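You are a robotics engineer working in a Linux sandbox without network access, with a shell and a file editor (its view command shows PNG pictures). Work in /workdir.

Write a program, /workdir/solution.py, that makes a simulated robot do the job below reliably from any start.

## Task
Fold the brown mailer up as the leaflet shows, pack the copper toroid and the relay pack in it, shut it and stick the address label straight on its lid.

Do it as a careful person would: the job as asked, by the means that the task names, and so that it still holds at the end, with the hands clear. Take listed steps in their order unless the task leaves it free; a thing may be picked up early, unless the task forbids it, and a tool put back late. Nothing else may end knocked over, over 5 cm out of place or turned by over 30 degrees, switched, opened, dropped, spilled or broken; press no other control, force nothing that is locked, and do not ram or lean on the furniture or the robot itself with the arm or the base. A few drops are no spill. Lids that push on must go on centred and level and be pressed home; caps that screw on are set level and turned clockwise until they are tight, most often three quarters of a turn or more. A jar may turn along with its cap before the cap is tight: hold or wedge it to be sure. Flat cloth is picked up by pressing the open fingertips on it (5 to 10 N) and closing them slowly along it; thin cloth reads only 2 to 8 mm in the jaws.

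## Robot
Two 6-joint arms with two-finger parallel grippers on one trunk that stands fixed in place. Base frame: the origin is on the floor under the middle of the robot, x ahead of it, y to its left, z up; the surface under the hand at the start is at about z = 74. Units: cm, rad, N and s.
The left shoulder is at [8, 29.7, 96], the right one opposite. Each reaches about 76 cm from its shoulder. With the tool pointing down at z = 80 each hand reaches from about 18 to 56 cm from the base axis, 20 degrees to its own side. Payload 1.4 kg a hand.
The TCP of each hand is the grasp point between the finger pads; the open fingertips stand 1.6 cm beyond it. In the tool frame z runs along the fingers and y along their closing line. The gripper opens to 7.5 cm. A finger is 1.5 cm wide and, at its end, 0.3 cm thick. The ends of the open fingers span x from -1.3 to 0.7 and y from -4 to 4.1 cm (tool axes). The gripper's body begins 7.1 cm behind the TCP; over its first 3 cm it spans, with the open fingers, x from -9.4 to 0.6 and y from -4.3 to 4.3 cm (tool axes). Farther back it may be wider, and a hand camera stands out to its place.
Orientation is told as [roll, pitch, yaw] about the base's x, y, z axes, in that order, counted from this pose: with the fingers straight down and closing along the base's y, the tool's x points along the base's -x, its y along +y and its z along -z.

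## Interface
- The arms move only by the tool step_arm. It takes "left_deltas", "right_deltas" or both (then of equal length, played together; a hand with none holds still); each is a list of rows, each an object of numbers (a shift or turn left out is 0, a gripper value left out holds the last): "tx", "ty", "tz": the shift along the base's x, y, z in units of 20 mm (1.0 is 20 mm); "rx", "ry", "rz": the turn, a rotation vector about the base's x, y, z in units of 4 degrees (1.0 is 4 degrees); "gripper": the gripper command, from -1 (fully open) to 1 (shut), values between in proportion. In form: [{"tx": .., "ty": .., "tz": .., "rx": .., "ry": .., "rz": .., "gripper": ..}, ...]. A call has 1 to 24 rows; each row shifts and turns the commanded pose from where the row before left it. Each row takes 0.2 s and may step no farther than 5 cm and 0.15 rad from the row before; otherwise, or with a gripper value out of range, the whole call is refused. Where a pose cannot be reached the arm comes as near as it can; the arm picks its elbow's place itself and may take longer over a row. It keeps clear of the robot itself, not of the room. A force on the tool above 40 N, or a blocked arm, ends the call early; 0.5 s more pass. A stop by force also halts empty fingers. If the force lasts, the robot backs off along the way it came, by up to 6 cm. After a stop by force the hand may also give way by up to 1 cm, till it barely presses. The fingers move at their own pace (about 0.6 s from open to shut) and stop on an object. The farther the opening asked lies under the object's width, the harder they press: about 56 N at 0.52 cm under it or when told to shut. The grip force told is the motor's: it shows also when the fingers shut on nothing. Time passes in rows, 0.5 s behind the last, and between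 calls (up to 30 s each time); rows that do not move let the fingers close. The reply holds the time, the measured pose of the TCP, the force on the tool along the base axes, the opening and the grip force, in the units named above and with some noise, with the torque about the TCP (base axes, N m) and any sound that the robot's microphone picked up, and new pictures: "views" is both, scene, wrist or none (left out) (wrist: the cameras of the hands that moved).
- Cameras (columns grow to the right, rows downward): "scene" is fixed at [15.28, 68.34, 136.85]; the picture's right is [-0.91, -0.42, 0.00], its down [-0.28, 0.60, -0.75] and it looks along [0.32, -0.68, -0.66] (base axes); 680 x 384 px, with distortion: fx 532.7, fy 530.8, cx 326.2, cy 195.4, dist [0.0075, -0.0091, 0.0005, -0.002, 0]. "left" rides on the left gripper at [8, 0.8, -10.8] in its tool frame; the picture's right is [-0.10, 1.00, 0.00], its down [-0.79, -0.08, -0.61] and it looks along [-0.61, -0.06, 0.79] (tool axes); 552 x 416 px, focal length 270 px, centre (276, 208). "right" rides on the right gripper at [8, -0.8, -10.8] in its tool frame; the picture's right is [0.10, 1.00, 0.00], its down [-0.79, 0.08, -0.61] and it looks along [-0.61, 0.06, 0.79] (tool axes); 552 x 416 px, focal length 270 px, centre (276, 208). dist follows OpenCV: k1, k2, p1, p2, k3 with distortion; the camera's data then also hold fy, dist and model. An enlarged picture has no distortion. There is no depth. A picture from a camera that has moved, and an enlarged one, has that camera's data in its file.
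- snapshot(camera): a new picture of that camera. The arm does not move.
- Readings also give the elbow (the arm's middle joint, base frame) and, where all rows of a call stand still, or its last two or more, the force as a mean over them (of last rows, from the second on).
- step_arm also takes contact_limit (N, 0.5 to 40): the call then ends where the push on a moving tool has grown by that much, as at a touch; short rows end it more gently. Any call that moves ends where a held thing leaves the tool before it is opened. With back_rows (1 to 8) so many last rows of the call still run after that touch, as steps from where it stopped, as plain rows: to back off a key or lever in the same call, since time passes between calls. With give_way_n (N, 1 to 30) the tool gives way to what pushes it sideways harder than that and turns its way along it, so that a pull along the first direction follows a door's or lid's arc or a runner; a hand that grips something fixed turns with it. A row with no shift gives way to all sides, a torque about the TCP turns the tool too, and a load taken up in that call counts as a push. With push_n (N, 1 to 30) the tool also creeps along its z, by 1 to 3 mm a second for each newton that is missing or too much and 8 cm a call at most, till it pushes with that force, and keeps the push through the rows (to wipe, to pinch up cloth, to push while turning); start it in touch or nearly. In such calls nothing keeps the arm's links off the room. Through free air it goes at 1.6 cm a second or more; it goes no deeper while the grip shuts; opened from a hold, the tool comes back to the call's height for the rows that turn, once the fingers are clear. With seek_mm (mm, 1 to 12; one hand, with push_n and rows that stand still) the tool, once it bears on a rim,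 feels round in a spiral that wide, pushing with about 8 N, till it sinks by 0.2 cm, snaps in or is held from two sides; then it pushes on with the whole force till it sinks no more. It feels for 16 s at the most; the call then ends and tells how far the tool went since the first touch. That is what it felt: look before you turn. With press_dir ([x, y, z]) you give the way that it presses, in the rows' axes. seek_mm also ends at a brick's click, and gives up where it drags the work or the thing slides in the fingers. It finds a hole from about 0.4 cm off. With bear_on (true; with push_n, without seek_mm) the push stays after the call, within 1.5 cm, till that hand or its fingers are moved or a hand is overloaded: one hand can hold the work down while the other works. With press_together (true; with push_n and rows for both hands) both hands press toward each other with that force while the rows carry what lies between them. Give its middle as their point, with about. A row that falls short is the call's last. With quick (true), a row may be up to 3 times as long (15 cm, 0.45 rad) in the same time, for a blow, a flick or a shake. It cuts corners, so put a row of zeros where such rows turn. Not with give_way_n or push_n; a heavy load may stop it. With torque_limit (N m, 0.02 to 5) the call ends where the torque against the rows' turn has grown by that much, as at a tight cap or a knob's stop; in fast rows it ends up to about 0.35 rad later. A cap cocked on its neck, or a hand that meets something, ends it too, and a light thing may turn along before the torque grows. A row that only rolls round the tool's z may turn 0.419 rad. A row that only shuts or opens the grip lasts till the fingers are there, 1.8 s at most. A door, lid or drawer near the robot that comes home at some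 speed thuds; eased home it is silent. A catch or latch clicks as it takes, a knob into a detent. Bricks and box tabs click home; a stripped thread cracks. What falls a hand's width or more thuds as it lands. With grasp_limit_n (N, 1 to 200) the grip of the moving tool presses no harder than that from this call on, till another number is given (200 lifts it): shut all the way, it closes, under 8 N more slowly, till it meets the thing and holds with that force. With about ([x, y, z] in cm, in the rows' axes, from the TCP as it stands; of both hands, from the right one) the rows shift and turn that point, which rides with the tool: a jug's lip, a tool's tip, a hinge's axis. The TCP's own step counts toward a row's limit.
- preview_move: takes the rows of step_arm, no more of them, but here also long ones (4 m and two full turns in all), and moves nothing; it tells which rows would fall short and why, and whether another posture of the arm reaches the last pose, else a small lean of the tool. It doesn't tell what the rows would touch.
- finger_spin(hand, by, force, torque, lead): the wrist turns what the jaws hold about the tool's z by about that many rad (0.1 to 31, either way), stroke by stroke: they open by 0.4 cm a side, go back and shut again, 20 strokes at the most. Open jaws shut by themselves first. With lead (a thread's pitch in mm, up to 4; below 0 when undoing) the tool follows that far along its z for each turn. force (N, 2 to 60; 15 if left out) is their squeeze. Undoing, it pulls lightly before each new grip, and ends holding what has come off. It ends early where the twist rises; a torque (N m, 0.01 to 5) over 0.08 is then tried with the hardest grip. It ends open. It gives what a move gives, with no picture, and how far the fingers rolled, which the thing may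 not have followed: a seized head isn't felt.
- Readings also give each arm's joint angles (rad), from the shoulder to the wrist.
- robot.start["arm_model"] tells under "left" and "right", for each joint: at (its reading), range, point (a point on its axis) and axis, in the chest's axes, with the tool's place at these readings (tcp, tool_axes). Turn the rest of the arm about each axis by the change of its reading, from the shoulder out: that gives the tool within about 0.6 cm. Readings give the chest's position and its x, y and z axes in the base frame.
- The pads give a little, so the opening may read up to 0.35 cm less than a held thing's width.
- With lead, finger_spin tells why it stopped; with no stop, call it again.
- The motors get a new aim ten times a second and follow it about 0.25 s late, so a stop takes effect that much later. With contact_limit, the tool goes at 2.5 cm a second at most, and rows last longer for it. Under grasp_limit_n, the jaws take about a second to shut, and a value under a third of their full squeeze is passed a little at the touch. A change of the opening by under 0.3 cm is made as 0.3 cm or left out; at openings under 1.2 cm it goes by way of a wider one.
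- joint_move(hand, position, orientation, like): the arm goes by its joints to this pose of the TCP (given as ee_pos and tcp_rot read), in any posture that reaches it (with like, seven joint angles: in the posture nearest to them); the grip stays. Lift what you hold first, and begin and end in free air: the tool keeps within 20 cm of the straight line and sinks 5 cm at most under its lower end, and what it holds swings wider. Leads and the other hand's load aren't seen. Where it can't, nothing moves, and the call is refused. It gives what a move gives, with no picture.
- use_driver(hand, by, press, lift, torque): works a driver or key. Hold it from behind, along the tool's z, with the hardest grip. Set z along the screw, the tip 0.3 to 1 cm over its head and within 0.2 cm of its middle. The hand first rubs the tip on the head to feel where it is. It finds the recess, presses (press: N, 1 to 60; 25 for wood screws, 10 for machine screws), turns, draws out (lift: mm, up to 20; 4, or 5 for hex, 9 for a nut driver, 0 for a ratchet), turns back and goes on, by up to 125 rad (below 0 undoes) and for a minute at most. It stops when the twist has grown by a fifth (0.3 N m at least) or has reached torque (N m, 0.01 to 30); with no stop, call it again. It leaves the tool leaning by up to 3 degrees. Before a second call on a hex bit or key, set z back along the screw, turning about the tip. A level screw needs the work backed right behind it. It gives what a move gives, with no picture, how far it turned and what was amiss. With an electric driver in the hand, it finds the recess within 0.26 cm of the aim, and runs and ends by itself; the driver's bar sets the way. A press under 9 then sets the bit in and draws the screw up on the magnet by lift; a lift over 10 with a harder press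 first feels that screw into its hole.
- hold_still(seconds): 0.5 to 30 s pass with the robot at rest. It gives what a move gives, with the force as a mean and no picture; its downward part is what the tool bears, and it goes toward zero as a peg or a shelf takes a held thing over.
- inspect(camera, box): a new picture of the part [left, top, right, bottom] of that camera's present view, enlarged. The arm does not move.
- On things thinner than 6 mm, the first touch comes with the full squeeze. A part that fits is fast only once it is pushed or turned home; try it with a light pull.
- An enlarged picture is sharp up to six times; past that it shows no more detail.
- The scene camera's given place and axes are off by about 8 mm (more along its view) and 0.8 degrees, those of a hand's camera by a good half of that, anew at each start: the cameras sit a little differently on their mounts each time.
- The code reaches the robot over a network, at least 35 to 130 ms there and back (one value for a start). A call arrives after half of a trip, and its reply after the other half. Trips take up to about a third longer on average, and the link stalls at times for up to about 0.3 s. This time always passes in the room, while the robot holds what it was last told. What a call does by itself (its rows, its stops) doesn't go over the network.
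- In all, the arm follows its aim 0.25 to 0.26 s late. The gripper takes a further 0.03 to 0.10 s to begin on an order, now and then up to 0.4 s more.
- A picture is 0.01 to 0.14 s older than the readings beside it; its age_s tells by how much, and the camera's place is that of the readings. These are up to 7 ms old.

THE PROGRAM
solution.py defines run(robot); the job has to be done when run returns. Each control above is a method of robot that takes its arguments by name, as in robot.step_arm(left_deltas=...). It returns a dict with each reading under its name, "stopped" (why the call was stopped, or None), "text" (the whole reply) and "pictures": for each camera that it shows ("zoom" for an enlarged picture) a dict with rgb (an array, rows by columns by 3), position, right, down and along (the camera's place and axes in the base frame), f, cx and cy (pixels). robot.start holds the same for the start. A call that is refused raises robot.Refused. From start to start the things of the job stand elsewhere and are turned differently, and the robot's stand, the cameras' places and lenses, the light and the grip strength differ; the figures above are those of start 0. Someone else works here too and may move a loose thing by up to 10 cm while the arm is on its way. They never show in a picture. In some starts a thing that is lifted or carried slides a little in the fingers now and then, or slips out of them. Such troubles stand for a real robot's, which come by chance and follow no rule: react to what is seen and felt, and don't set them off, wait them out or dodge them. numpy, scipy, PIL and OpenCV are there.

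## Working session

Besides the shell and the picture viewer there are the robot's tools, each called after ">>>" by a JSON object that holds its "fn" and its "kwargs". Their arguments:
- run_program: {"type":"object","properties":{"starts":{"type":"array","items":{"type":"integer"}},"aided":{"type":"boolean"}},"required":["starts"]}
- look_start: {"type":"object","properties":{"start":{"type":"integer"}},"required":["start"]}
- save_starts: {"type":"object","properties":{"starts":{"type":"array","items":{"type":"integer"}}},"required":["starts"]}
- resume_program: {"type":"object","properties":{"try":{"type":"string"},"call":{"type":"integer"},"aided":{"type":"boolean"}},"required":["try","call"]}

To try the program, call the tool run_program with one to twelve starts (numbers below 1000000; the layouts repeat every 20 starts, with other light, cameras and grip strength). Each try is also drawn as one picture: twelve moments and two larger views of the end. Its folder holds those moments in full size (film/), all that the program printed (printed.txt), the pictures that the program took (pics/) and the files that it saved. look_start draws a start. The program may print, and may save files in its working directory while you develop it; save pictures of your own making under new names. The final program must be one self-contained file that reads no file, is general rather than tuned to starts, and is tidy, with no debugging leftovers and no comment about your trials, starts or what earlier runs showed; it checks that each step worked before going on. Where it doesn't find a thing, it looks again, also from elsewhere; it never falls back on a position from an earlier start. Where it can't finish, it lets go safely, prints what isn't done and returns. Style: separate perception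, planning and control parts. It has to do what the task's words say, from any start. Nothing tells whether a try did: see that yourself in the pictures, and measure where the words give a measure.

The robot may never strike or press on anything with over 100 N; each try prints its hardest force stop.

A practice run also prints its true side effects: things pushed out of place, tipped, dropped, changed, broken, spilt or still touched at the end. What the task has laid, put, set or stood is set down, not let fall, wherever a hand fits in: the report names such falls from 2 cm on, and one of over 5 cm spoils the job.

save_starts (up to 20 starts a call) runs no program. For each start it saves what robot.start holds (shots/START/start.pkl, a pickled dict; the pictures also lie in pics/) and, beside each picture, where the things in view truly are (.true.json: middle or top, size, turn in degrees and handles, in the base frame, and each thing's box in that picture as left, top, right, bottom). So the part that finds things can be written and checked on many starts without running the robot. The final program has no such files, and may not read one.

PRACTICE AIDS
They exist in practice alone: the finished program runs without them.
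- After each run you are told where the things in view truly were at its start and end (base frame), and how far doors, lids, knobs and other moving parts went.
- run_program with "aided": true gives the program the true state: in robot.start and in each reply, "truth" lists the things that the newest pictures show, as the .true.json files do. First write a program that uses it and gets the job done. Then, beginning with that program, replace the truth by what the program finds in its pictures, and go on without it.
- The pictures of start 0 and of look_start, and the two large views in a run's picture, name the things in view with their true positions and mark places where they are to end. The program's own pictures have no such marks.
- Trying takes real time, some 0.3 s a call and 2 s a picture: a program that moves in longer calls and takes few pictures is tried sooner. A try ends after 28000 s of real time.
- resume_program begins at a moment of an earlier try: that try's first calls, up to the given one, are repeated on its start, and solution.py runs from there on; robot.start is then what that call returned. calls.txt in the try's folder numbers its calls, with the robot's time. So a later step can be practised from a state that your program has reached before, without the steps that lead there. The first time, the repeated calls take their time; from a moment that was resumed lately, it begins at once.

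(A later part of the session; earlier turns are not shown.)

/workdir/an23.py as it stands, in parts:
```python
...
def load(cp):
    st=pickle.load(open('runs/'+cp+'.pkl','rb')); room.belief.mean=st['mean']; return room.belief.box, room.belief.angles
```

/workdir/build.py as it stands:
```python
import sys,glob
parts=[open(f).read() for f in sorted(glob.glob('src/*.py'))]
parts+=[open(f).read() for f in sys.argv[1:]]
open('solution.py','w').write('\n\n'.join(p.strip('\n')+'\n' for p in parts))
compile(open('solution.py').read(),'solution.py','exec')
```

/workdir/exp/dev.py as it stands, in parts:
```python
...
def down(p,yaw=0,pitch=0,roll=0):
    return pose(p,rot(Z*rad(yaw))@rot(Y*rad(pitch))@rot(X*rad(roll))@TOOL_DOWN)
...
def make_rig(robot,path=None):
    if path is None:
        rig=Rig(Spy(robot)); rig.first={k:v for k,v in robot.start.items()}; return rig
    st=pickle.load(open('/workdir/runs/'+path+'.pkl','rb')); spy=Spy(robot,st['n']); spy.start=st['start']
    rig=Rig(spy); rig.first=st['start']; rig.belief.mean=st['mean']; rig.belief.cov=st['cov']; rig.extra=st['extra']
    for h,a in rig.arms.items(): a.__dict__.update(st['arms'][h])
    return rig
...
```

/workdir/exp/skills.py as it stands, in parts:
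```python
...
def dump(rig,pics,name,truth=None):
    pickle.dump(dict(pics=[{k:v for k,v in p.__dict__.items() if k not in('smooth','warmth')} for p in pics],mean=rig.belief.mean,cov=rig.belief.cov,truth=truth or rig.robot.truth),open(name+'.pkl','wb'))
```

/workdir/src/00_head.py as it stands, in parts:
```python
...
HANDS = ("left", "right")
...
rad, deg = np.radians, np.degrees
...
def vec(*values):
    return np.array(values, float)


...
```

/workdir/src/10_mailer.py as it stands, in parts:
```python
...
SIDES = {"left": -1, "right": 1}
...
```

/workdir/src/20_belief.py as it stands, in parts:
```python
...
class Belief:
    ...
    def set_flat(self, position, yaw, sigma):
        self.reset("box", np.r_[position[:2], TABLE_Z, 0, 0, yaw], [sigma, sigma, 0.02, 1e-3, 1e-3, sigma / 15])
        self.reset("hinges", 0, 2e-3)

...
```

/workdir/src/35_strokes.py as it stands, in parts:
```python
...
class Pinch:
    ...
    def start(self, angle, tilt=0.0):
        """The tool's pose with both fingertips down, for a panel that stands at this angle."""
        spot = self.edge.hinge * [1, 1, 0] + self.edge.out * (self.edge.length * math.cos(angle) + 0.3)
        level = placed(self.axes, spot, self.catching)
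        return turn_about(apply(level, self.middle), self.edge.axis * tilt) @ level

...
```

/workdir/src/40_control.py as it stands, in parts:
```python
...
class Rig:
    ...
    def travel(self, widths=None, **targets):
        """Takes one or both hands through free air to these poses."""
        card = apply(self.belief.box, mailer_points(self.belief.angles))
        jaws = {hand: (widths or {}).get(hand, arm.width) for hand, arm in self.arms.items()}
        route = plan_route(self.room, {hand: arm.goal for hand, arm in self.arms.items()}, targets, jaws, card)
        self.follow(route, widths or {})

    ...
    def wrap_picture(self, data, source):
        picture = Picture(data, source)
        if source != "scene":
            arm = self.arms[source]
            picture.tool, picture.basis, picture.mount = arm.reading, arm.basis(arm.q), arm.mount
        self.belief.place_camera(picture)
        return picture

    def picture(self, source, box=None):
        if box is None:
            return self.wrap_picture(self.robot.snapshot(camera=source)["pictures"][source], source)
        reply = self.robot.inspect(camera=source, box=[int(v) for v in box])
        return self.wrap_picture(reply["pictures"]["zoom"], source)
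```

View /workdir/v/a.jpg

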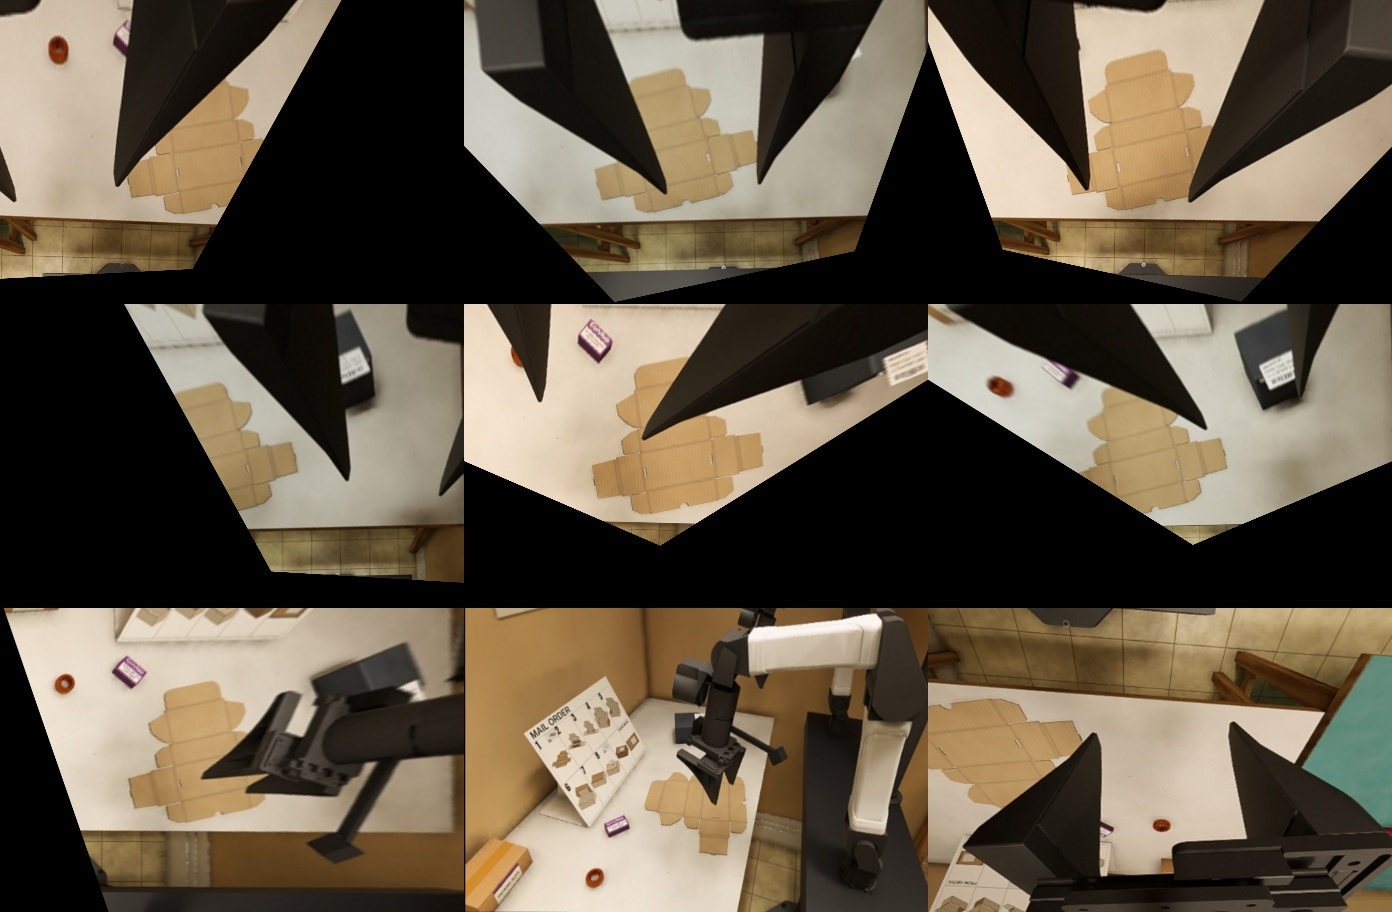

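```bash
cd /workdir && cat > an27.py <<'E'
import json,cv2,numpy as np
rows=[]
for name in ('copper toroid','relay pack','address label'):
    ims=[]
    for s in range(20):
        best=None
        for cam in ('scene','left','right'):
            d=json.load(open(f'shots/{s}/pics/000_{cam}.true.json')); d=d if isinstance(d,list) else d['things']
            for t in d:
                if t['name']==name and 'box' in t:
                    b=t['box']; a=(b[2]-b[0])*(b[3]-b[1])
                    if best is None or a>best[0]: best=(a,cam,b,t['size'])
        if best is None: ims.append(np.zeros((128,128,3),'u1')); continue
        im=cv2.imread(f'shots/{s}/pics/000_{best[1]}.png'); b=best[2]; c=((b[0]+b[2])/2,(b[1]+b[3])/2); r=max(b[2]-b[0],b[3]-b[1])*(1.2 if 'label' in name else .7)
        ims.append(cv2.resize(cv2.getRectSubPix(im,(int(2*r),int(2*r)),c),(128,128),interpolation=cv2.INTER_CUBIC))
    rows+=[np.hstack(ims[:10]),np.hstack(ims[10:])]
cv2.imwrite('v/a.jpg',np.vstack(rows))
E
python3 an27.py
```

```text
(no output)
```

View /workdir/v/a.jpg

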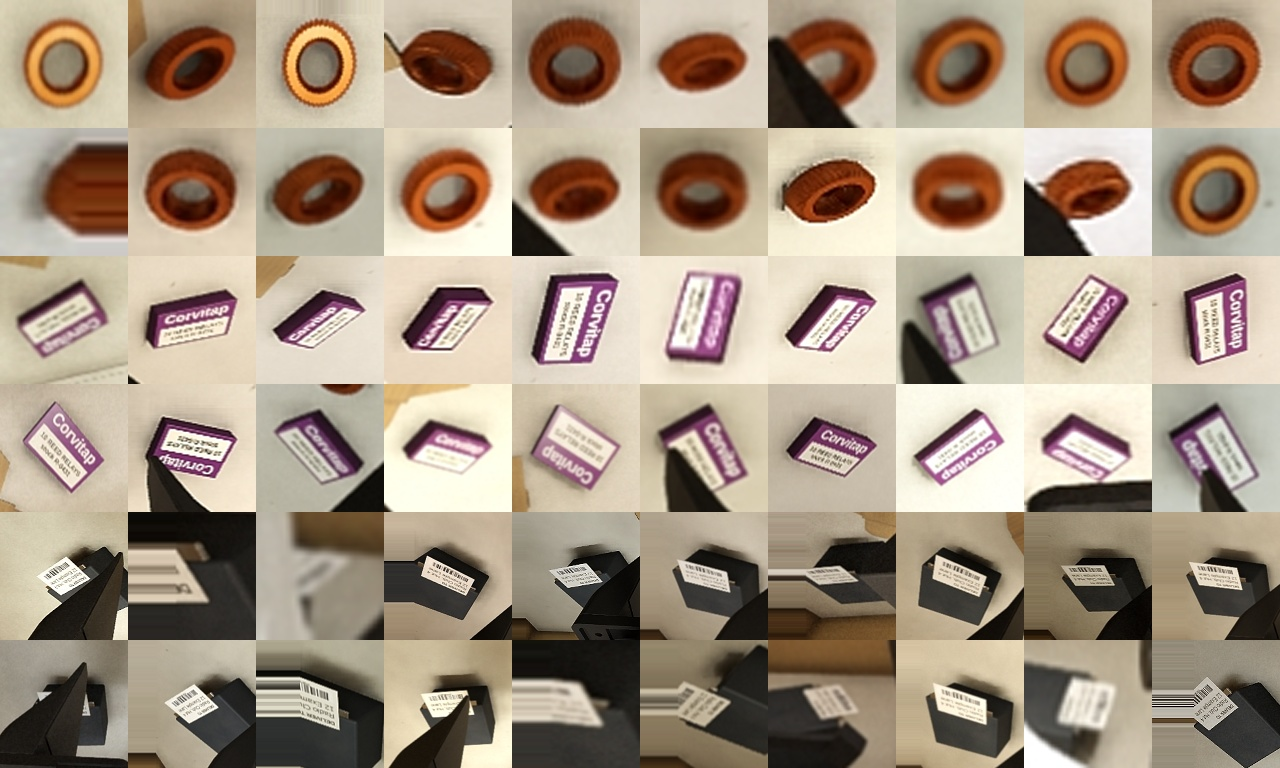

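```bash
cd /workdir
cat > exp/e66.py <<'E'
def run(robot):
    rig=make_rig(robot); rig.belief.set_flat(vec(35,0),rad(-90),10); pics=[rig.wrap_picture(robot.start['pictures']['scene'],'scene')]
    def pic(src,box=None):
        p=rig.picture(src,box); p.arms={h:(a.reading,a.opening) for h,a in rig.arms.items()}; return p
    for x,y,z,yaw,pitch in ((25,27,101,-20,0),(25,27,101,22,0),(38,24,99,-5,-28)):
        rig.travel(dict.fromkeys(HANDS,0),**{h:down([x,-s*y,z],-s*yaw,pitch) for h,s in SIDES.items()})
        pics+=[pic(h) for h in HANDS]
    pics.append(pic('scene'))
    dump(rig,pics,'survey')
E
python3 build.py exp/dev.py exp/skills.py exp/e66.py
```

```text
(no output)
```

>>> {"fn": "run_program", "kwargs": {"starts": [20,21,22,24,27,29,38], "aided": true}}

```text
start 20: the program ran to its end; ended at 10 s after 10 calls; force stops 0; side effects: none; picture: runs/118_start20/film.png
truly, at the start (base frame, cm): brown mailer middle [30.8, 9.6, 74.1], turned -117.0 degrees; copper toroid middle [30.2, 29.4, 74.8], turned 84.0 degrees; brown mailer inside top [31.2, 9.4, 74.3], turned -117.0 degrees; relay pack middle [48.2, 26.7, 74.8], turned -68.0 degrees; address label middle [40.0, -22.6, 81.6], turned -54.0 degrees; brown mailer left wall top middle [37.4, 22.8, 74.1], turned to -0.0 degrees (shut 90.0, open 0.0); brown mailer left inner wall middle [38.8, 25.5, 74.1], turned to -0.0 degrees (shut 90.0, open 0.0); brown mailer left front ear middle [29.0, 22.1, 74.1], turned to -0.0 degrees (shut 90.0, open 0.0); brown mailer left outer wall middle [36.0, 20.0, 74.1], turned to -0.0 degrees (shut 90.0, open 0.0); brown mailer left back ear middle [41.9, 15.7, 74.1], turned to 0.0 degrees (shut 90.0, open 0.0); brown mailer right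 wall top middle [24.2, -3.7, 74.1], turned to -0.0 degrees (shut 90.0, open 0.0); brown mailer right outer wall middle [25.6, -0.8, 74.1], turned to -0.0 degrees (shut 90.0, open 0.0); brown mailer right inner wall middle [22.8, -6.4, 74.1], turned to -0.0 degrees (shut 90.0, open 0.0); brown mailer right back ear middle [32.5, -3.0, 74.1], turned to 0.0 degrees (shut 90.0, open 0.0); brown mailer front wall middle [24.2, 12.8, 74.1], turned to 0.0 degrees (shut 90.0, open 0.0); brown mailer right front ear middle [19.7, 3.4, 74.1], turned to -0.0 degrees (shut 90.0, open 0.0)
truly, at the end (base frame, cm): brown mailer middle [30.8, 9.6, 74.1], turned -117.0 degrees; copper toroid middle [30.2, 29.4, 74.8], turned 84.0 degrees; brown mailer inside top [31.2, 9.4, 74.3], turned -117.0 degrees; relay pack middle [48.2, 26.7, 74.8], turned -68.0 degrees; address label middle [40.0, -22.6, 81.6], turned -54.0 degrees; label feeder middle [44.6, -19.2, 77.7], turned -54.0 degrees; brown mailer left inner wall middle [38.8, 25.5, 74.1], turned to -0.0 degrees (shut 90.0, open 0.0); brown mailer left wall top middle [37.4, 22.8, 74.1], turned to -0.0 degrees (shut 90.0, open 0.0); brown mailer left outer wall middle [36.0, 20.0, 74.1], turned to -0.0 degrees (shut 90.0, open 0.0); brown mailer left back ear middle [41.9, 15.7, 74.1], turned to 0.0 degrees (shut 90.0, open 0.0); brown mailer left front ear middle [29.0, 22.1, 74.1], turned to -0.0 degrees (shut 90.0, open 0.0); brown mailer left lid wing middle [48.1, 11.8, 74.1], turned to 0.0 degrees (shut 90.0, open 0.0); brown mailer back wall middle [37.4, 6.3, 74.1], turned to -0.0 degrees (shut 90.0, open 0.0); brown mailer front wall middle [24.2, 12.8, 74.1], turned to 0.0 degrees (shut 90.0, open 0.0); brown mailer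 right lid wing middle [39.4, -5.6, 74.1], turned to 0.0 degrees (shut 90.0, open 0.0); brown mailer right back ear middle [32.5, -3.0, 74.1], turned to 0.0 degrees (shut 90.0, open 0.0)
truly, parts that move: brown mailer left wall top turns from 90 (shut) to 0 (open) degrees: -0 at the start, -0 to -0 on the way, -0 at the end; brown mailer left inner wall turns from 90 (shut) to 0 (open) degrees: -0 at the start, -0 to -0 on the way, -0 at the end; brown mailer left front ear turns from 90 (shut) to 0 (open) degrees: -0 at the start, -0 to -0 on the way, -0 at the end; brown mailer left outer wall turns from 90 (shut) to 0 (open) degrees: -0 at the start, -0 to -0 on the way, -0 at the end; brown mailer left back ear turns from 90 (shut) to 0 (open) degrees: 0 at the start, 0 to 0 on the way, 0 at the end; brown mailer right wall top turns from 90 (shut) to 0 (open) degrees: -0 at the start, -0 to -0 on the way, -0 at the end; brown mailer right outer wall turns from 90 (shut) to 0 (open) degrees: -0 at the start, -0 to -0 on the way, -0 at the end; brown mailer right inner wall turns from 90 (shut) to 0 (open) degrees: -0 at the start, -0 to -0 on the way, -0 at the end

start 21: the program ran to its end; ended at 9 s after 10 calls; force stops 0; side effects: none; picture: runs/118_start21/film.png
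truly, at the start (base frame, cm): brown mailer middle [36.0, -9.8, 74.1], turned 124.0 degrees; copper toroid middle [37.2, 8.5, 74.8], turned -155.0 degrees; brown mailer inside top [35.7, -10.0, 74.3], turned 124.0 degrees; relay pack middle [46.8, 29.0, 74.8], turned 97.0 degrees; address label middle [36.9, -48.6, 81.6], turned -89.0 degrees; brown mailer left lid wing middle [29.5, -26.0, 74.1], turned to 0.0 degrees (shut 90.0, open 0.0); brown mailer left back ear middle [36.0, -22.5, 74.1], turned to 0.0 degrees (shut 90.0, open 0.0); brown mailer lid middle [24.0, -18.0, 74.1], turned to -0.0 degrees (shut 90.0, open 0.0); brown mailer back wall middle [30.0, -13.9, 74.1], turned to -0.0 degrees (shut 90.0, open 0.0); brown mailer left outer wall middle [42.6, -19.4, 74.1], turned to -0.0 degrees (shut 90.0, open 0.0); brown mailer tuck flap middle [18.4, -21.8, 74.1], turned to -0.0 degrees (shut 90.0, open 0.0); brown mailer left wall top middle [44.4, -22.0, 74.1], turned to -0.0 degrees (shut 90.0, open 0.0); brown mailer right inner wall middle [26.0, 4.9, 74.1], turned to 0.0 degrees (shut 90.0, open 0.0); brown mailer right wall top middle [27.7, 2.4, 74.1], turned to -0.0 degrees (shut 90.0, open 0.0); brown mailer left inner wall middle [46.1, -24.5, 74.1], turned to -0.0 degrees (shut 90.0, open 0.0); brown mailer right outer wall middle [29.5, -0.2, 74.1], turned to -0.0 degrees (shut 90.0, open 0.0)
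truly, at the end (base frame, cm): brown mailer middle [36.0, -9.8, 74.1], turned 124.0 degrees; copper toroid middle [37.2, 8.5, 74.8], turned -155.0 degrees; brown mailer inside top [35.7, -10.0, 74.3], turned 124.0 degrees; relay pack middle [46.8, 29.0, 74.8], turned 97.0 degrees; address label middle [36.9, -48.6, 81.6], turned -89.0 degrees; brown mailer left back ear middle [36.0, -22.5, 74.1], turned to 0.0 degrees (shut 90.0, open 0.0); brown mailer left outer wall middle [42.6, -19.4, 74.1], turned to -0.0 degrees (shut 90.0, open 0.0); brown mailer left wall top middle [44.4, -22.0, 74.1], turned to -0.0 degrees (shut 90.0, open 0.0); brown mailer left inner wall middle [46.1, -24.5, 74.1], turned to -0.0 degrees (shut 90.0, open 0.0); brown mailer left lid wing middle [29.5, -26.0, 74.1], turned to 0.0 degrees (shut 90.0, open 0.0); brown mailer back wall middle [30.0, -13.9, 74.1], turned to -0.0 degrees (shut 90.0, open 0.0); brown mailer left front ear middle [47.9, -14.3, 74.1], turned to -0.0 degrees (shut 90.0, open 0.0); brown mailer lid middle [24.0, -18.0, 74.1], turned to -0.0 degrees (shut 90.0, open 0.0); brown mailer front wall middle [42.1, -5.7, 74.1], turned to 0.0 degrees (shut 90.0, open 0.0); brown mailer tuck flap middle [18.4, -21.8, 74.1], turned to -0.0 degrees (shut 90.0, open 0.0); label feeder middle [42.6, -48.4, 77.7], turned -89.0 degrees
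truly, parts that move: brown mailer left lid wing turns from 90 (shut) to 0 (open) degrees: 0 at the start, 0 to 0 on the way, 0 at the end; brown mailer left back ear turns from 90 (shut) to 0 (open) degrees: 0 at the start, 0 to 0 on the way, 0 at the end; brown mailer lid turns from 90 (shut) to 0 (open) degrees: -0 at the start, -0 to -0 on the way, -0 at the end; brown mailer back wall turns from 90 (shut) to 0 (open) degrees: -0 at the start, -0 to -0 on the way, -0 at the end; brown mailer left outer wall turns from 90 (shut) to 0 (open) degrees: -0 at the start, -0 to -0 on the way, -0 at the end; brown mailer tuck flap turns from 90 (shut) to 0 (open) degrees: -0 at the start, -0 to -0 on the way, -0 at the end; brown mailer left wall top turns from 90 (shut) to 0 (open) degrees: -0 at the start, -0 to -0 on the way, -0 at the end; brown mailer right inner wall turns from 90 (shut) to 0 (open) degrees: 0 at the start, 0 to 0 on the way, 0 at the end

start 22: the program ran to its end; ended at 9 s after 10 calls; force stops 0; side effects: none; picture: runs/118_start22/film.png
truly, at the start (base frame, cm): brown mailer middle [45.6, 7.0, 74.1], turned 89.0 degrees; copper toroid middle [28.5, 27.8, 74.8], turned -85.0 degrees; brown mailer inside top [45.2, 7.0, 74.3], turned 89.0 degrees; relay pack middle [51.6, 34.6, 74.8], turned 172.0 degrees; address label middle [26.8, -36.8, 81.6], turned -93.0 degrees; brown mailer left lid wing middle [30.9, -2.4, 74.1], turned to 0.0 degrees (shut 90.0, open 0.0); brown mailer tuck flap middle [24.2, 7.5, 74.1], turned to -0.0 degrees (shut 90.0, open 0.0); brown mailer left back ear middle [38.2, -3.3, 74.1], turned to 0.0 degrees (shut 90.0, open 0.0); brown mailer lid middle [31.0, 7.3, 74.1], turned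 to -0.0 degrees (shut 90.0, open 0.0); brown mailer right lid wing middle [31.3, 17.0, 74.1], turned to 0.0 degrees (shut 90.0, open 0.0); brown mailer back wall middle [38.2, 7.2, 74.1], turned to -0.0 degrees (shut 90.0, open 0.0); brown mailer right back ear middle [38.6, 17.6, 74.1], turned to 0.0 degrees (shut 90.0, open 0.0); brown mailer left outer wall middle [45.4, -4.6, 74.1], turned to -0.0 degrees (shut 90.0, open 0.0); brown mailer left wall top middle [45.3, -7.8, 74.1], turned to -0.0 degrees (shut 90.0, open 0.0); brown mailer left inner wall middle [45.2, -10.8, 74.1], turned to -0.0 degrees (shut 90.0, open 0.0); brown mailer right outer wall middle [45.8, 18.7, 74.1], turned to -0.0 degrees (shut 90.0, open 0.0)
truly, at the end (base frame, cm): brown mailer middle [45.6, 7.0, 74.1], turned 89.0 degrees; copper toroid middle [28.5, 27.8, 74.8], turned -85.0 degrees; brown mailer inside top [45.2, 7.0, 74.3], turned 89.0 degrees; relay pack middle [51.6, 34.6, 74.8], turned 172.0 degrees; address label middle [26.8, -36.8, 81.6], turned -93.0 degrees; brown mailer right back ear middle [38.6, 17.6, 74.1], turned to 0.0 degrees (shut 90.0, open 0.0); label feeder middle [32.4, -37.2, 77.7], turned -93.0 degrees; brown mailer right inner wall middle [46.0, 24.9, 74.1], turned to -0.0 degrees (shut 90.0, open 0.0); brown mailer right wall top middle [45.9, 21.8, 74.1], turned to -0.0 degrees (shut 90.0, open 0.0); brown mailer right outer wall middle [45.8, 18.7, 74.1], turned to -0.0 degrees (shut 90.0, open 0.0); brown mailer right lid wing middle [31.3, 17.0, 74.1], turned to 0.0 degrees (shut 90.0, open 0.0); brown mailer left inner wall middle [45.2, -10.8, 74.1], turned to -0.0 degrees (shut 90.0, open 0.0); brown mailer right front ear middle [53.0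, 17.3, 74.1], turned to -0.0 degrees (shut 90.0, open 0.0); brown mailer back wall middle [38.2, 7.2, 74.1], turned to -0.0 degrees (shut 90.0, open 0.0); brown mailer left wall top middle [45.3, -7.8, 74.1], turned to -0.0 degrees (shut 90.0, open 0.0); brown mailer lid middle [31.0, 7.3, 74.1], turned to -0.0 degrees (shut 90.0, open 0.0)
truly, parts that move: brown mailer left lid wing turns from 90 (shut) to 0 (open) degrees: 0 at the start, 0 to 0 on the way, 0 at the end; brown mailer tuck flap turns from 90 (shut) to 0 (open) degrees: -0 at the start, -0 to -0 on the way, -0 at the end; brown mailer left back ear turns from 90 (shut) to 0 (open) degrees: 0 at the start, 0 to 0 on the way, 0 at the end; brown mailer lid turns from 90 (shut) to 0 (open) degrees: -0 at the start, -0 to -0 on the way, -0 at the end; brown mailer right lid wing turns from 90 (shut) to 0 (open) degrees: 0 at the start, 0 to 0 on the way, 0 at the end; brown mailer back wall turns from 90 (shut) to 0 (open) degrees: -0 at the start, -0 to -0 on the way, -0 at the end; brown mailer right back ear turns from 90 (shut) to 0 (open) degrees: 0 at the start, 0 to 0 on the way, 0 at the end; brown mailer left outer wall turns from 90 (shut) to 0 (open) degrees: -0 at the start, -0 to -0 on the way, -0 at the end

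start 24: the program ran to its end; ended at 9 s after 10 calls; force stops 0; side effects: none; picture: runs/118_start24/film.png
truly, at the start (base frame, cm): brown mailer middle [28.0, 1.7, 74.1], turned -69.0 degrees; copper toroid middle [41.0, 26.7, 74.8], turned -108.0 degrees; brown mailer inside top [28.4, 1.8, 74.3], turned -69.0 degrees; relay pack middle [39.5, 42.8, 74.8], turned -5.0 degrees; address label middle [45.9, -28.6, 81.6], turned -71.0 degrees; brown mailer left lid wing middle [38.0, 16.0, 74.1], turned to 0.0 degrees (shut 90.0, open 0.0); brown mailer left back ear middle [30.9, 14.0, 74.1], turned to 0.0 degrees (shut 90.0, open 0.0); brown mailer left inner wall middle [21.5, 18.3, 74.1], turned to -0.0 degrees (shut 90.0, open 0.0); brown mailer left wall top middle [22.6, 15.5, 74.1], turned to -0.0 degrees (shut 90.0, open 0.0); brown mailer front wall middle [21.2, -1.0, 74.1], turned to 0.0 degrees (shut 90.0, open 0.0); brown mailer right front ear middle [25.1, -10.7, 74.1], turned to -0.0 degrees (shut 90.0, open 0.0); brown mailer right outer wall middle [32.2, -9.2, 74.1], turned to -0.0 degrees (shut 90.0, open 0.0); brown mailer left outer wall middle [23.8, 12.5, 74.1], turned to -0.0 degrees (shut 90.0, open 0.0); brown mailer right wall top middle [33.3, -12.1, 74.1], turned to -0.0 degrees (shut 90.0, open 0.0); brown mailer back wall middle [34.8, 4.3, 74.1], turned to -0.0 degrees (shut 90.0, open 0.0); brown mailer right back ear middle [38.5, -5.5, 74.1], turned to 0.0 degrees (shut 90.0, open 0.0)
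truly, at the end (base frame, cm): brown mailer middle [28.0, 1.7, 74.1], turned -69.0 degrees; copper toroid middle [41.0, 26.7, 74.8], turned -108.0 degrees; relay pack middle [39.5, 42.8, 74.8], turned -5.0 degrees; address label middle [45.9, -28.6, 81.6], turned -71.0 degrees; label feeder middle [51.3, -26.8, 77.7], turned -71.0 degrees; brown mailer left lid wing middle [38.0, 16.0, 74.1], turned to 0.0 degrees (shut 90.0, open 0.0); brown mailer right inner wall middle [34.4, -15.0, 74.1], turned to -0.0 degrees (shut 90.0, open 0.0); brown mailer left back ear middle [30.9, 14.0, 74.1], turned to 0.0 degrees (shut 90.0, open 0.0); brown mailer lid middle [41.5, 6.9, 74.1], turned to -0.0 degrees (shut 90.0, open 0.0); brown mailer tuck flap middle [47.9, 9.4, 74.1], turned to -0.0 degrees (shut 90.0, open 0.0); brown mailer left inner wall middle [21.5, 18.3, 74.1], turned to -0.0 degrees (shut 90.0, open 0.0); brown mailer left wall top middle [22.6, 15.5, 74.1], turned to -0.0 degrees (shut 90.0, open 0.0); brown mailer left outer wall middle [23.8, 12.5, 74.1], turned to -0.0 degrees (shut 90.0, open 0.0); brown mailer right back ear middle [38.5, -5.5, 74.1], turned to 0.0 degrees (shut 90.0, open 0.0); brown mailer right front ear middle [25.1, -10.7, 74.1], turned to -0.0 degrees (shut 90.0, open 0.0); brown mailer back wall middle [34.8, 4.3, 74.1], turned to -0.0 degrees (shut 90.0, open 0.0)
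truly, parts that move: brown mailer left lid wing turns from 90 (shut) to 0 (open) degrees: 0 at the start, 0 to 0 on the way, 0 at the end; brown mailer left back ear turns from 90 (shut) to 0 (open) degrees: 0 at the start, 0 to 0 on the way, 0 at the end; brown mailer left inner wall turns from 90 (shut) to 0 (open) degrees: -0 at the start, -0 to -0 on the way, -0 at the end; brown mailer left wall top turns from 90 (shut) to 0 (open) degrees: -0 at the start, -0 to -0 on the way, -0 at the end; brown mailer front wall turns from 90 (shut) to 0 (open) degrees: 0 at the start, 0 to 0 on the way, 0 at the end; brown mailer right front ear turns from 90 (shut) to 0 (open) degrees: -0 at the start, -0 to -0 on the way, -0 at the end; brown mailer right outer wall turns from 90 (shut) to 0 (open) degrees: -0 at the start, -0 to -0 on the way, -0 at the end; brown mailer left outer wall turns from 90 (shut) to 0 (open) degrees: -0 at the start, -0 to -0 on the way, -0 at the end

start 27: the program ran to its end; ended at 9 s after 10 calls; force stops 0; side effects: none; picture: runs/118_start27/film.png
truly, at the start (base frame, cm): brown mailer middle [36.9, -14.9, 74.1], turned 33.0 degrees; copper toroid middle [31.6, 25.6, 74.8], turned -70.0 degrees; brown mailer inside top [36.7, -14.6, 74.3], turned 33.0 degrees; relay pack middle [42.2, 24.0, 74.8], turned -156.0 degrees; address label middle [40.9, -35.9, 81.6], turned -113.0 degrees; brown mailer front wall middle [40.9, -21.1, 74.1], turned to 0.0 degrees (shut 90.0, open 0.0); brown mailer back wall middle [32.9, -8.8, 74.1], turned to -0.0 degrees (shut 90.0, open 0.0); brown mailer left outer wall middle [27.2, -21.3, 74.1], turned to -0.0 degrees (shut 90.0, open 0.0); brown mailer left front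 ear middle [32.1, -26.7, 74.1], turned to -0.0 degrees (shut 90.0, open 0.0); brown mailer left back ear middle [24.3, -14.6, 74.1], turned to 0.0 degrees (shut 90.0, open 0.0); brown mailer left wall top middle [24.5, -23.0, 74.1], turned to -0.0 degrees (shut 90.0, open 0.0); brown mailer tuck flap middle [25.3, 3.0, 74.1], turned to -0.0 degrees (shut 90.0, open 0.0); brown mailer right outer wall middle [46.7, -8.6, 74.1], turned to -0.0 degrees (shut 90.0, open 0.0); brown mailer right front ear middle [49.6, -15.3, 74.1], turned to -0.0 degrees (shut 90.0, open 0.0); brown mailer right back ear middle [41.8, -3.2, 74.1], turned to 0.0 degrees (shut 90.0, open 0.0); brown mailer lid middle [29.0, -2.7, 74.1], turned to -0.0 degrees (shut 90.0, open 0.0)
truly, at the end (base frame, cm): brown mailer middle [36.9, -14.9, 74.1], turned 33.0 degrees; copper toroid middle [31.6, 25.6, 74.8], turned -70.0 degrees; brown mailer inside top [36.7, -14.6, 74.3], turned 33.0 degrees; relay pack middle [42.2, 24.0, 74.8], turned -156.0 degrees; address label middle [40.9, -35.9, 81.6], turned -113.0 degrees; brown mailer front wall middle [40.9, -21.1, 74.1], turned to 0.0 degrees (shut 90.0, open 0.0); brown mailer left front ear middle [32.1, -26.7, 74.1], turned to -0.0 degrees (shut 90.0, open 0.0); label feeder middle [46.2, -38.1, 77.7], turned -113.0 degrees; brown mailer left outer wall middle [27.2, -21.3, 74.1], turned to -0.0 degrees (shut 90.0, open 0.0); brown mailer left wall top middle [24.5, -23.0, 74.1], turned to -0.0 degrees (shut 90.0, open 0.0); brown mailer right front ear middle [49.6, -15.3, 74.1], turned to -0.0 degrees (shut 90.0, open 0.0); brown mailer back wall middle [32.9, -8.8, 74.1], turned to -0.0 degrees (shut 90.0, open 0.0); brown mailer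 left inner wall middle [22.0, -24.6, 74.1], turned to -0.0 degrees (shut 90.0, open 0.0); brown mailer left back ear middle [24.3, -14.6, 74.1], turned to 0.0 degrees (shut 90.0, open 0.0); brown mailer right outer wall middle [46.7, -8.6, 74.1], turned to -0.0 degrees (shut 90.0, open 0.0); brown mailer right wall top middle [49.4, -6.9, 74.1], turned to -0.0 degrees (shut 90.0, open 0.0)
truly, parts that move: brown mailer front wall turns from 90 (shut) to 0 (open) degrees: 0 at the start, 0 to 0 on the way, 0 at the end; brown mailer back wall turns from 90 (shut) to 0 (open) degrees: -0 at the start, -0 to -0 on the way, -0 at the end; brown mailer left outer wall turns from 90 (shut) to 0 (open) degrees: -0 at the start, -0 to -0 on the way, -0 at the end; brown mailer left front ear turns from 90 (shut) to 0 (open) degrees: -0 at the start, -0 to -0 on the way, -0 at the end; brown mailer left back ear turns from 90 (shut) to 0 (open) degrees: 0 at the start, 0 to 0 on the way, 0 at the end; brown mailer left wall top turns from 90 (shut) to 0 (open) degrees: -0 at the start, -0 to -0 on the way, -0 at the end; brown mailer tuck flap turns from 90 (shut) to 0 (open) degrees: -0 at the start, -0 to -0 on the way, -0 at the end; brown mailer right outer wall turns from 90 (shut) to 0 (open) degrees: -0 at the start, -0 to -0 on the way, -0 at the end

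start 29: the program ran to its end; ended at 9 s after 10 calls; force stops 0; side effects: none; picture: runs/118_start29/film.png
truly, at the start (base frame, cm): brown mailer middle [26.3, -1.3, 74.1], turned -97.0 degrees; copper toroid middle [36.2, 23.3, 74.8], turned -121.0 degrees; brown mailer inside top [26.7, -1.4, 74.3], turned -97.0 degrees; relay pack middle [35.5, 34.2, 74.8], turned 17.0 degrees; address label middle [42.4, -36.0, 81.6], turned -95.0 degrees; brown mailer right back ear middle [32.2, -12.5, 74.1], turned to 0.0 degrees (shut 90.0, open 0.0); brown mailer right outer wall middle [24.9, -12.9, 74.1], turned to -0.0 degrees (shut 90.0, open 0.0); brown mailer right lid wing middle [39.6, -12.7, 74.1], turned to 0.0 degrees (shut 90.0, open 0.0); brown mailer back wall middle [33.6, -2.2, 74.1], turned to -0.0 degrees (shut 90.0, open 0.0); brown mailer right wall top middle [24.5, -16.0, 74.1], turned to -0.0 degrees (shut 90.0, open 0.0); brown mailer right inner wall middle [24.2, -19.0, 74.1], turned to -0.0 degrees (shut 90.0, open 0.0); brown mailer lid middle [40.7, -3.0, 74.1], turned to -0.0 degrees (shut 90.0, open 0.0); brown mailer right front ear middle [17.9, -10.8, 74.1], turned to -0.0 degrees (shut 90.0, open 0.0); brown mailer left inner wall middle [28.4, 16.4, 74.1], turned to -0.0 degrees (shut 90.0, open 0.0); brown mailer left wall top middle [28.0, 13.4, 74.1], turned to -0.0 degrees (shut 90.0, open 0.0); brown mailer front wall middle [19.0, -0.4, 74.1], turned to 0.0 degrees (shut 90.0, open 0.0)
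truly, at the end (base frame, cm): brown mailer middle [26.3, -1.3, 74.1], turned -97.0 degrees; copper toroid middle [36.2, 23.3, 74.8], turned -121.0 degrees; brown mailer inside top [26.7, -1.4, 74.3], turned -97.0 degrees; relay pack middle [35.5, 34.2, 74.8], turned 17.0 degrees; address label middle [42.4, -36.0, 81.6], turned -95.0 degrees; label feeder middle [48.0, -36.5, 77.7], turned -95.0 degrees; brown mailer right lid wing middle [39.6, -12.7, 74.1], turned to 0.0 degrees (shut 90.0, open 0.0); brown mailer right back ear middle [32.2, -12.5, 74.1], turned to 0.0 degrees (shut 90.0, open 0.0); brown mailer left inner wall middle [28.4, 16.4, 74.1], turned to -0.0 degrees (shut 90.0, open 0.0); brown mailer right inner wall middle [24.2, -19.0, 74.1], turned to -0.0 degrees (shut 90.0, open 0.0); brown mailer left wall top middle [28.0, 13.4, 74.1], turned to -0.0 degrees (shut 90.0, open 0.0); brown mailer right wall top middle [24.5, -16.0, 74.1], turned to -0.0 degrees (shut 90.0, open 0.0); brown mailer left back ear middle [34.7, 8.2, 74.1], turned to 0.0 degrees (shut 90.0, open 0.0); brown mailer right outer wall middle [24.9, -12.9, 74.1], turned to -0.0 degrees (shut 90.0, open 0.0); brown mailer left outer wall middle [27.7, 10.3, 74.1], turned to -0.0 degrees (shut 90.0, open 0.0); brown mailer left lid wing middle [41.9, 6.6, 74.1], turned to 0.0 degrees (shut 90.0, open 0.0)
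truly, parts that move: brown mailer right back ear turns from 90 (shut) to 0 (open) degrees: 0 at the start, 0 to 0 on the way, 0 at the end; brown mailer right outer wall turns from 90 (shut) to 0 (open) degrees: -0 at the start, -0 to -0 on the way, -0 at the end; brown mailer right lid wing turns from 90 (shut) to 0 (open) degrees: 0 at the start, 0 to 0 on the way, 0 at the end; brown mailer back wall turns from 90 (shut) to 0 (open) degrees: -0 at the start, -0 to -0 on the way, -0 at the end; brown mailer right wall top turns from 90 (shut) to 0 (open) degrees: -0 at the start, -0 to -0 on the way, -0 at the end; brown mailer right inner wall turns from 90 (shut) to 0 (open) degrees: -0 at the start, -0 to -0 on the way, -0 at the end; brown mailer lid turns from 90 (shut) to 0 (open) degrees: -0 at the start, -0 to -0 on the way, -0 at the end; brown mailer right front ear turns from 90 (shut) to 0 (open) degrees: -0 at the start, -0 to -0 on the way, -0 at the end

start 38: the program ran to its end; ended at 9 s after 10 calls; force stops 0; side effects: none; picture: runs/118_start38/film.png
truly, at the start (base frame, cm): brown mailer middle [43.3, 4.7, 74.1], turned -78.0 degrees; copper toroid middle [66.2, 42.3, 74.8], turned -167.0 degrees; brown mailer inside top [43.7, 4.8, 74.3], turned -78.0 degrees; relay pack middle [69.3, 26.1, 74.8], turned -130.0 degrees; address label middle [59.8, -31.3, 81.6], turned -67.0 degrees; brown mailer right front ear middle [38.5, -7.1, 74.1], turned to -0.0 degrees (shut 90.0, open 0.0); brown mailer front wall middle [36.2, 3.1, 74.1], turned to 0.0 degrees (shut 90.0, open 0.0); brown mailer right outer wall middle [45.8, -6.7, 74.1], turned to -0.0 degrees (shut 90.0, open 0.0); brown mailer right wall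 top middle [46.5, -9.8, 74.1], turned to -0.0 degrees (shut 90.0, open 0.0); brown mailer right inner wall middle [47.1, -12.7, 74.1], turned to -0.0 degrees (shut 90.0, open 0.0); brown mailer left front ear middle [34.0, 13.3, 74.1], turned to -0.0 degrees (shut 90.0, open 0.0); brown mailer left wall top middle [40.1, 19.1, 74.1], turned to -0.0 degrees (shut 90.0, open 0.0); brown mailer right back ear middle [52.6, -4.0, 74.1], turned to 0.0 degrees (shut 90.0, open 0.0); brown mailer left outer wall middle [40.8, 16.1, 74.1], turned to -0.0 degrees (shut 90.0, open 0.0); brown mailer left inner wall middle [39.5, 22.1, 74.1], turned to -0.0 degrees (shut 90.0, open 0.0); brown mailer back wall middle [50.5, 6.3, 74.1], turned to -0.0 degrees (shut 90.0, open 0.0)
truly, at the end (base frame, cm): brown mailer middle [43.3, 4.7, 74.1], turned -78.0 degrees; copper toroid middle [66.2, 42.3, 74.8], turned -167.0 degrees; brown mailer inside top [43.7, 4.8, 74.3], turned -78.0 degrees; relay pack middle [69.3, 26.1, 74.8], turned -130.0 degrees; address label middle [59.8, -31.3, 81.6], turned -67.0 degrees; brown mailer left inner wall middle [39.5, 22.1, 74.1], turned to -0.0 degrees (shut 90.0, open 0.0); brown mailer left wall top middle [40.1, 19.1, 74.1], turned to -0.0 degrees (shut 90.0, open 0.0); brown mailer left outer wall middle [40.8, 16.1, 74.1], turned to -0.0 degrees (shut 90.0, open 0.0); brown mailer left front ear middle [34.0, 13.3, 74.1], turned to -0.0 degrees (shut 90.0, open 0.0); brown mailer left back ear middle [48.1, 16.4, 74.1], turned to 0.0 degrees (shut 90.0, open 0.0); brown mailer right inner wall middle [47.1, -12.7, 74.1], turned to -0.0 degrees (shut 90.0, open 0.0); brown mailer right wall top middle [46.5, -9.8, 74.1], turned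 to -0.0 degrees (shut 90.0, open 0.0); brown mailer right front ear middle [38.5, -7.1, 74.1], turned to -0.0 degrees (shut 90.0, open 0.0); brown mailer left lid wing middle [55.4, 17.3, 74.1], turned to 0.0 degrees (shut 90.0, open 0.0); brown mailer right outer wall middle [45.8, -6.7, 74.1], turned to -0.0 degrees (shut 90.0, open 0.0); brown mailer front wall middle [36.2, 3.1, 74.1], turned to 0.0 degrees (shut 90.0, open 0.0)
truly, parts that move: brown mailer right front ear turns from 90 (shut) to 0 (open) degrees: -0 at the start, -0 to -0 on the way, -0 at the end; brown mailer front wall turns from 90 (shut) to 0 (open) degrees: 0 at the start, 0 to 0 on the way, 0 at the end; brown mailer right outer wall turns from 90 (shut) to 0 (open) degrees: -0 at the start, -0 to -0 on the way, -0 at the end; brown mailer right wall top turns from 90 (shut) to 0 (open) degrees: -0 at the start, -0 to -0 on the way, -0 at the end; brown mailer right inner wall turns from 90 (shut) to 0 (open) degrees: -0 at the start, -0 to -0 on the way, -0 at the end; brown mailer left front ear turns from 90 (shut) to 0 (open) degrees: -0 at the start, -0 to -0 on the way, -0 at the end; brown mailer left wall top turns from 90 (shut) to 0 (open) degrees: -0 at the start, -0 to -0 on the way, -0 at the end; brown mailer right back ear turns from 90 (shut) to 0 (open) degrees: 0 at the start, 0 to 0 on the way, 0 at the end
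```

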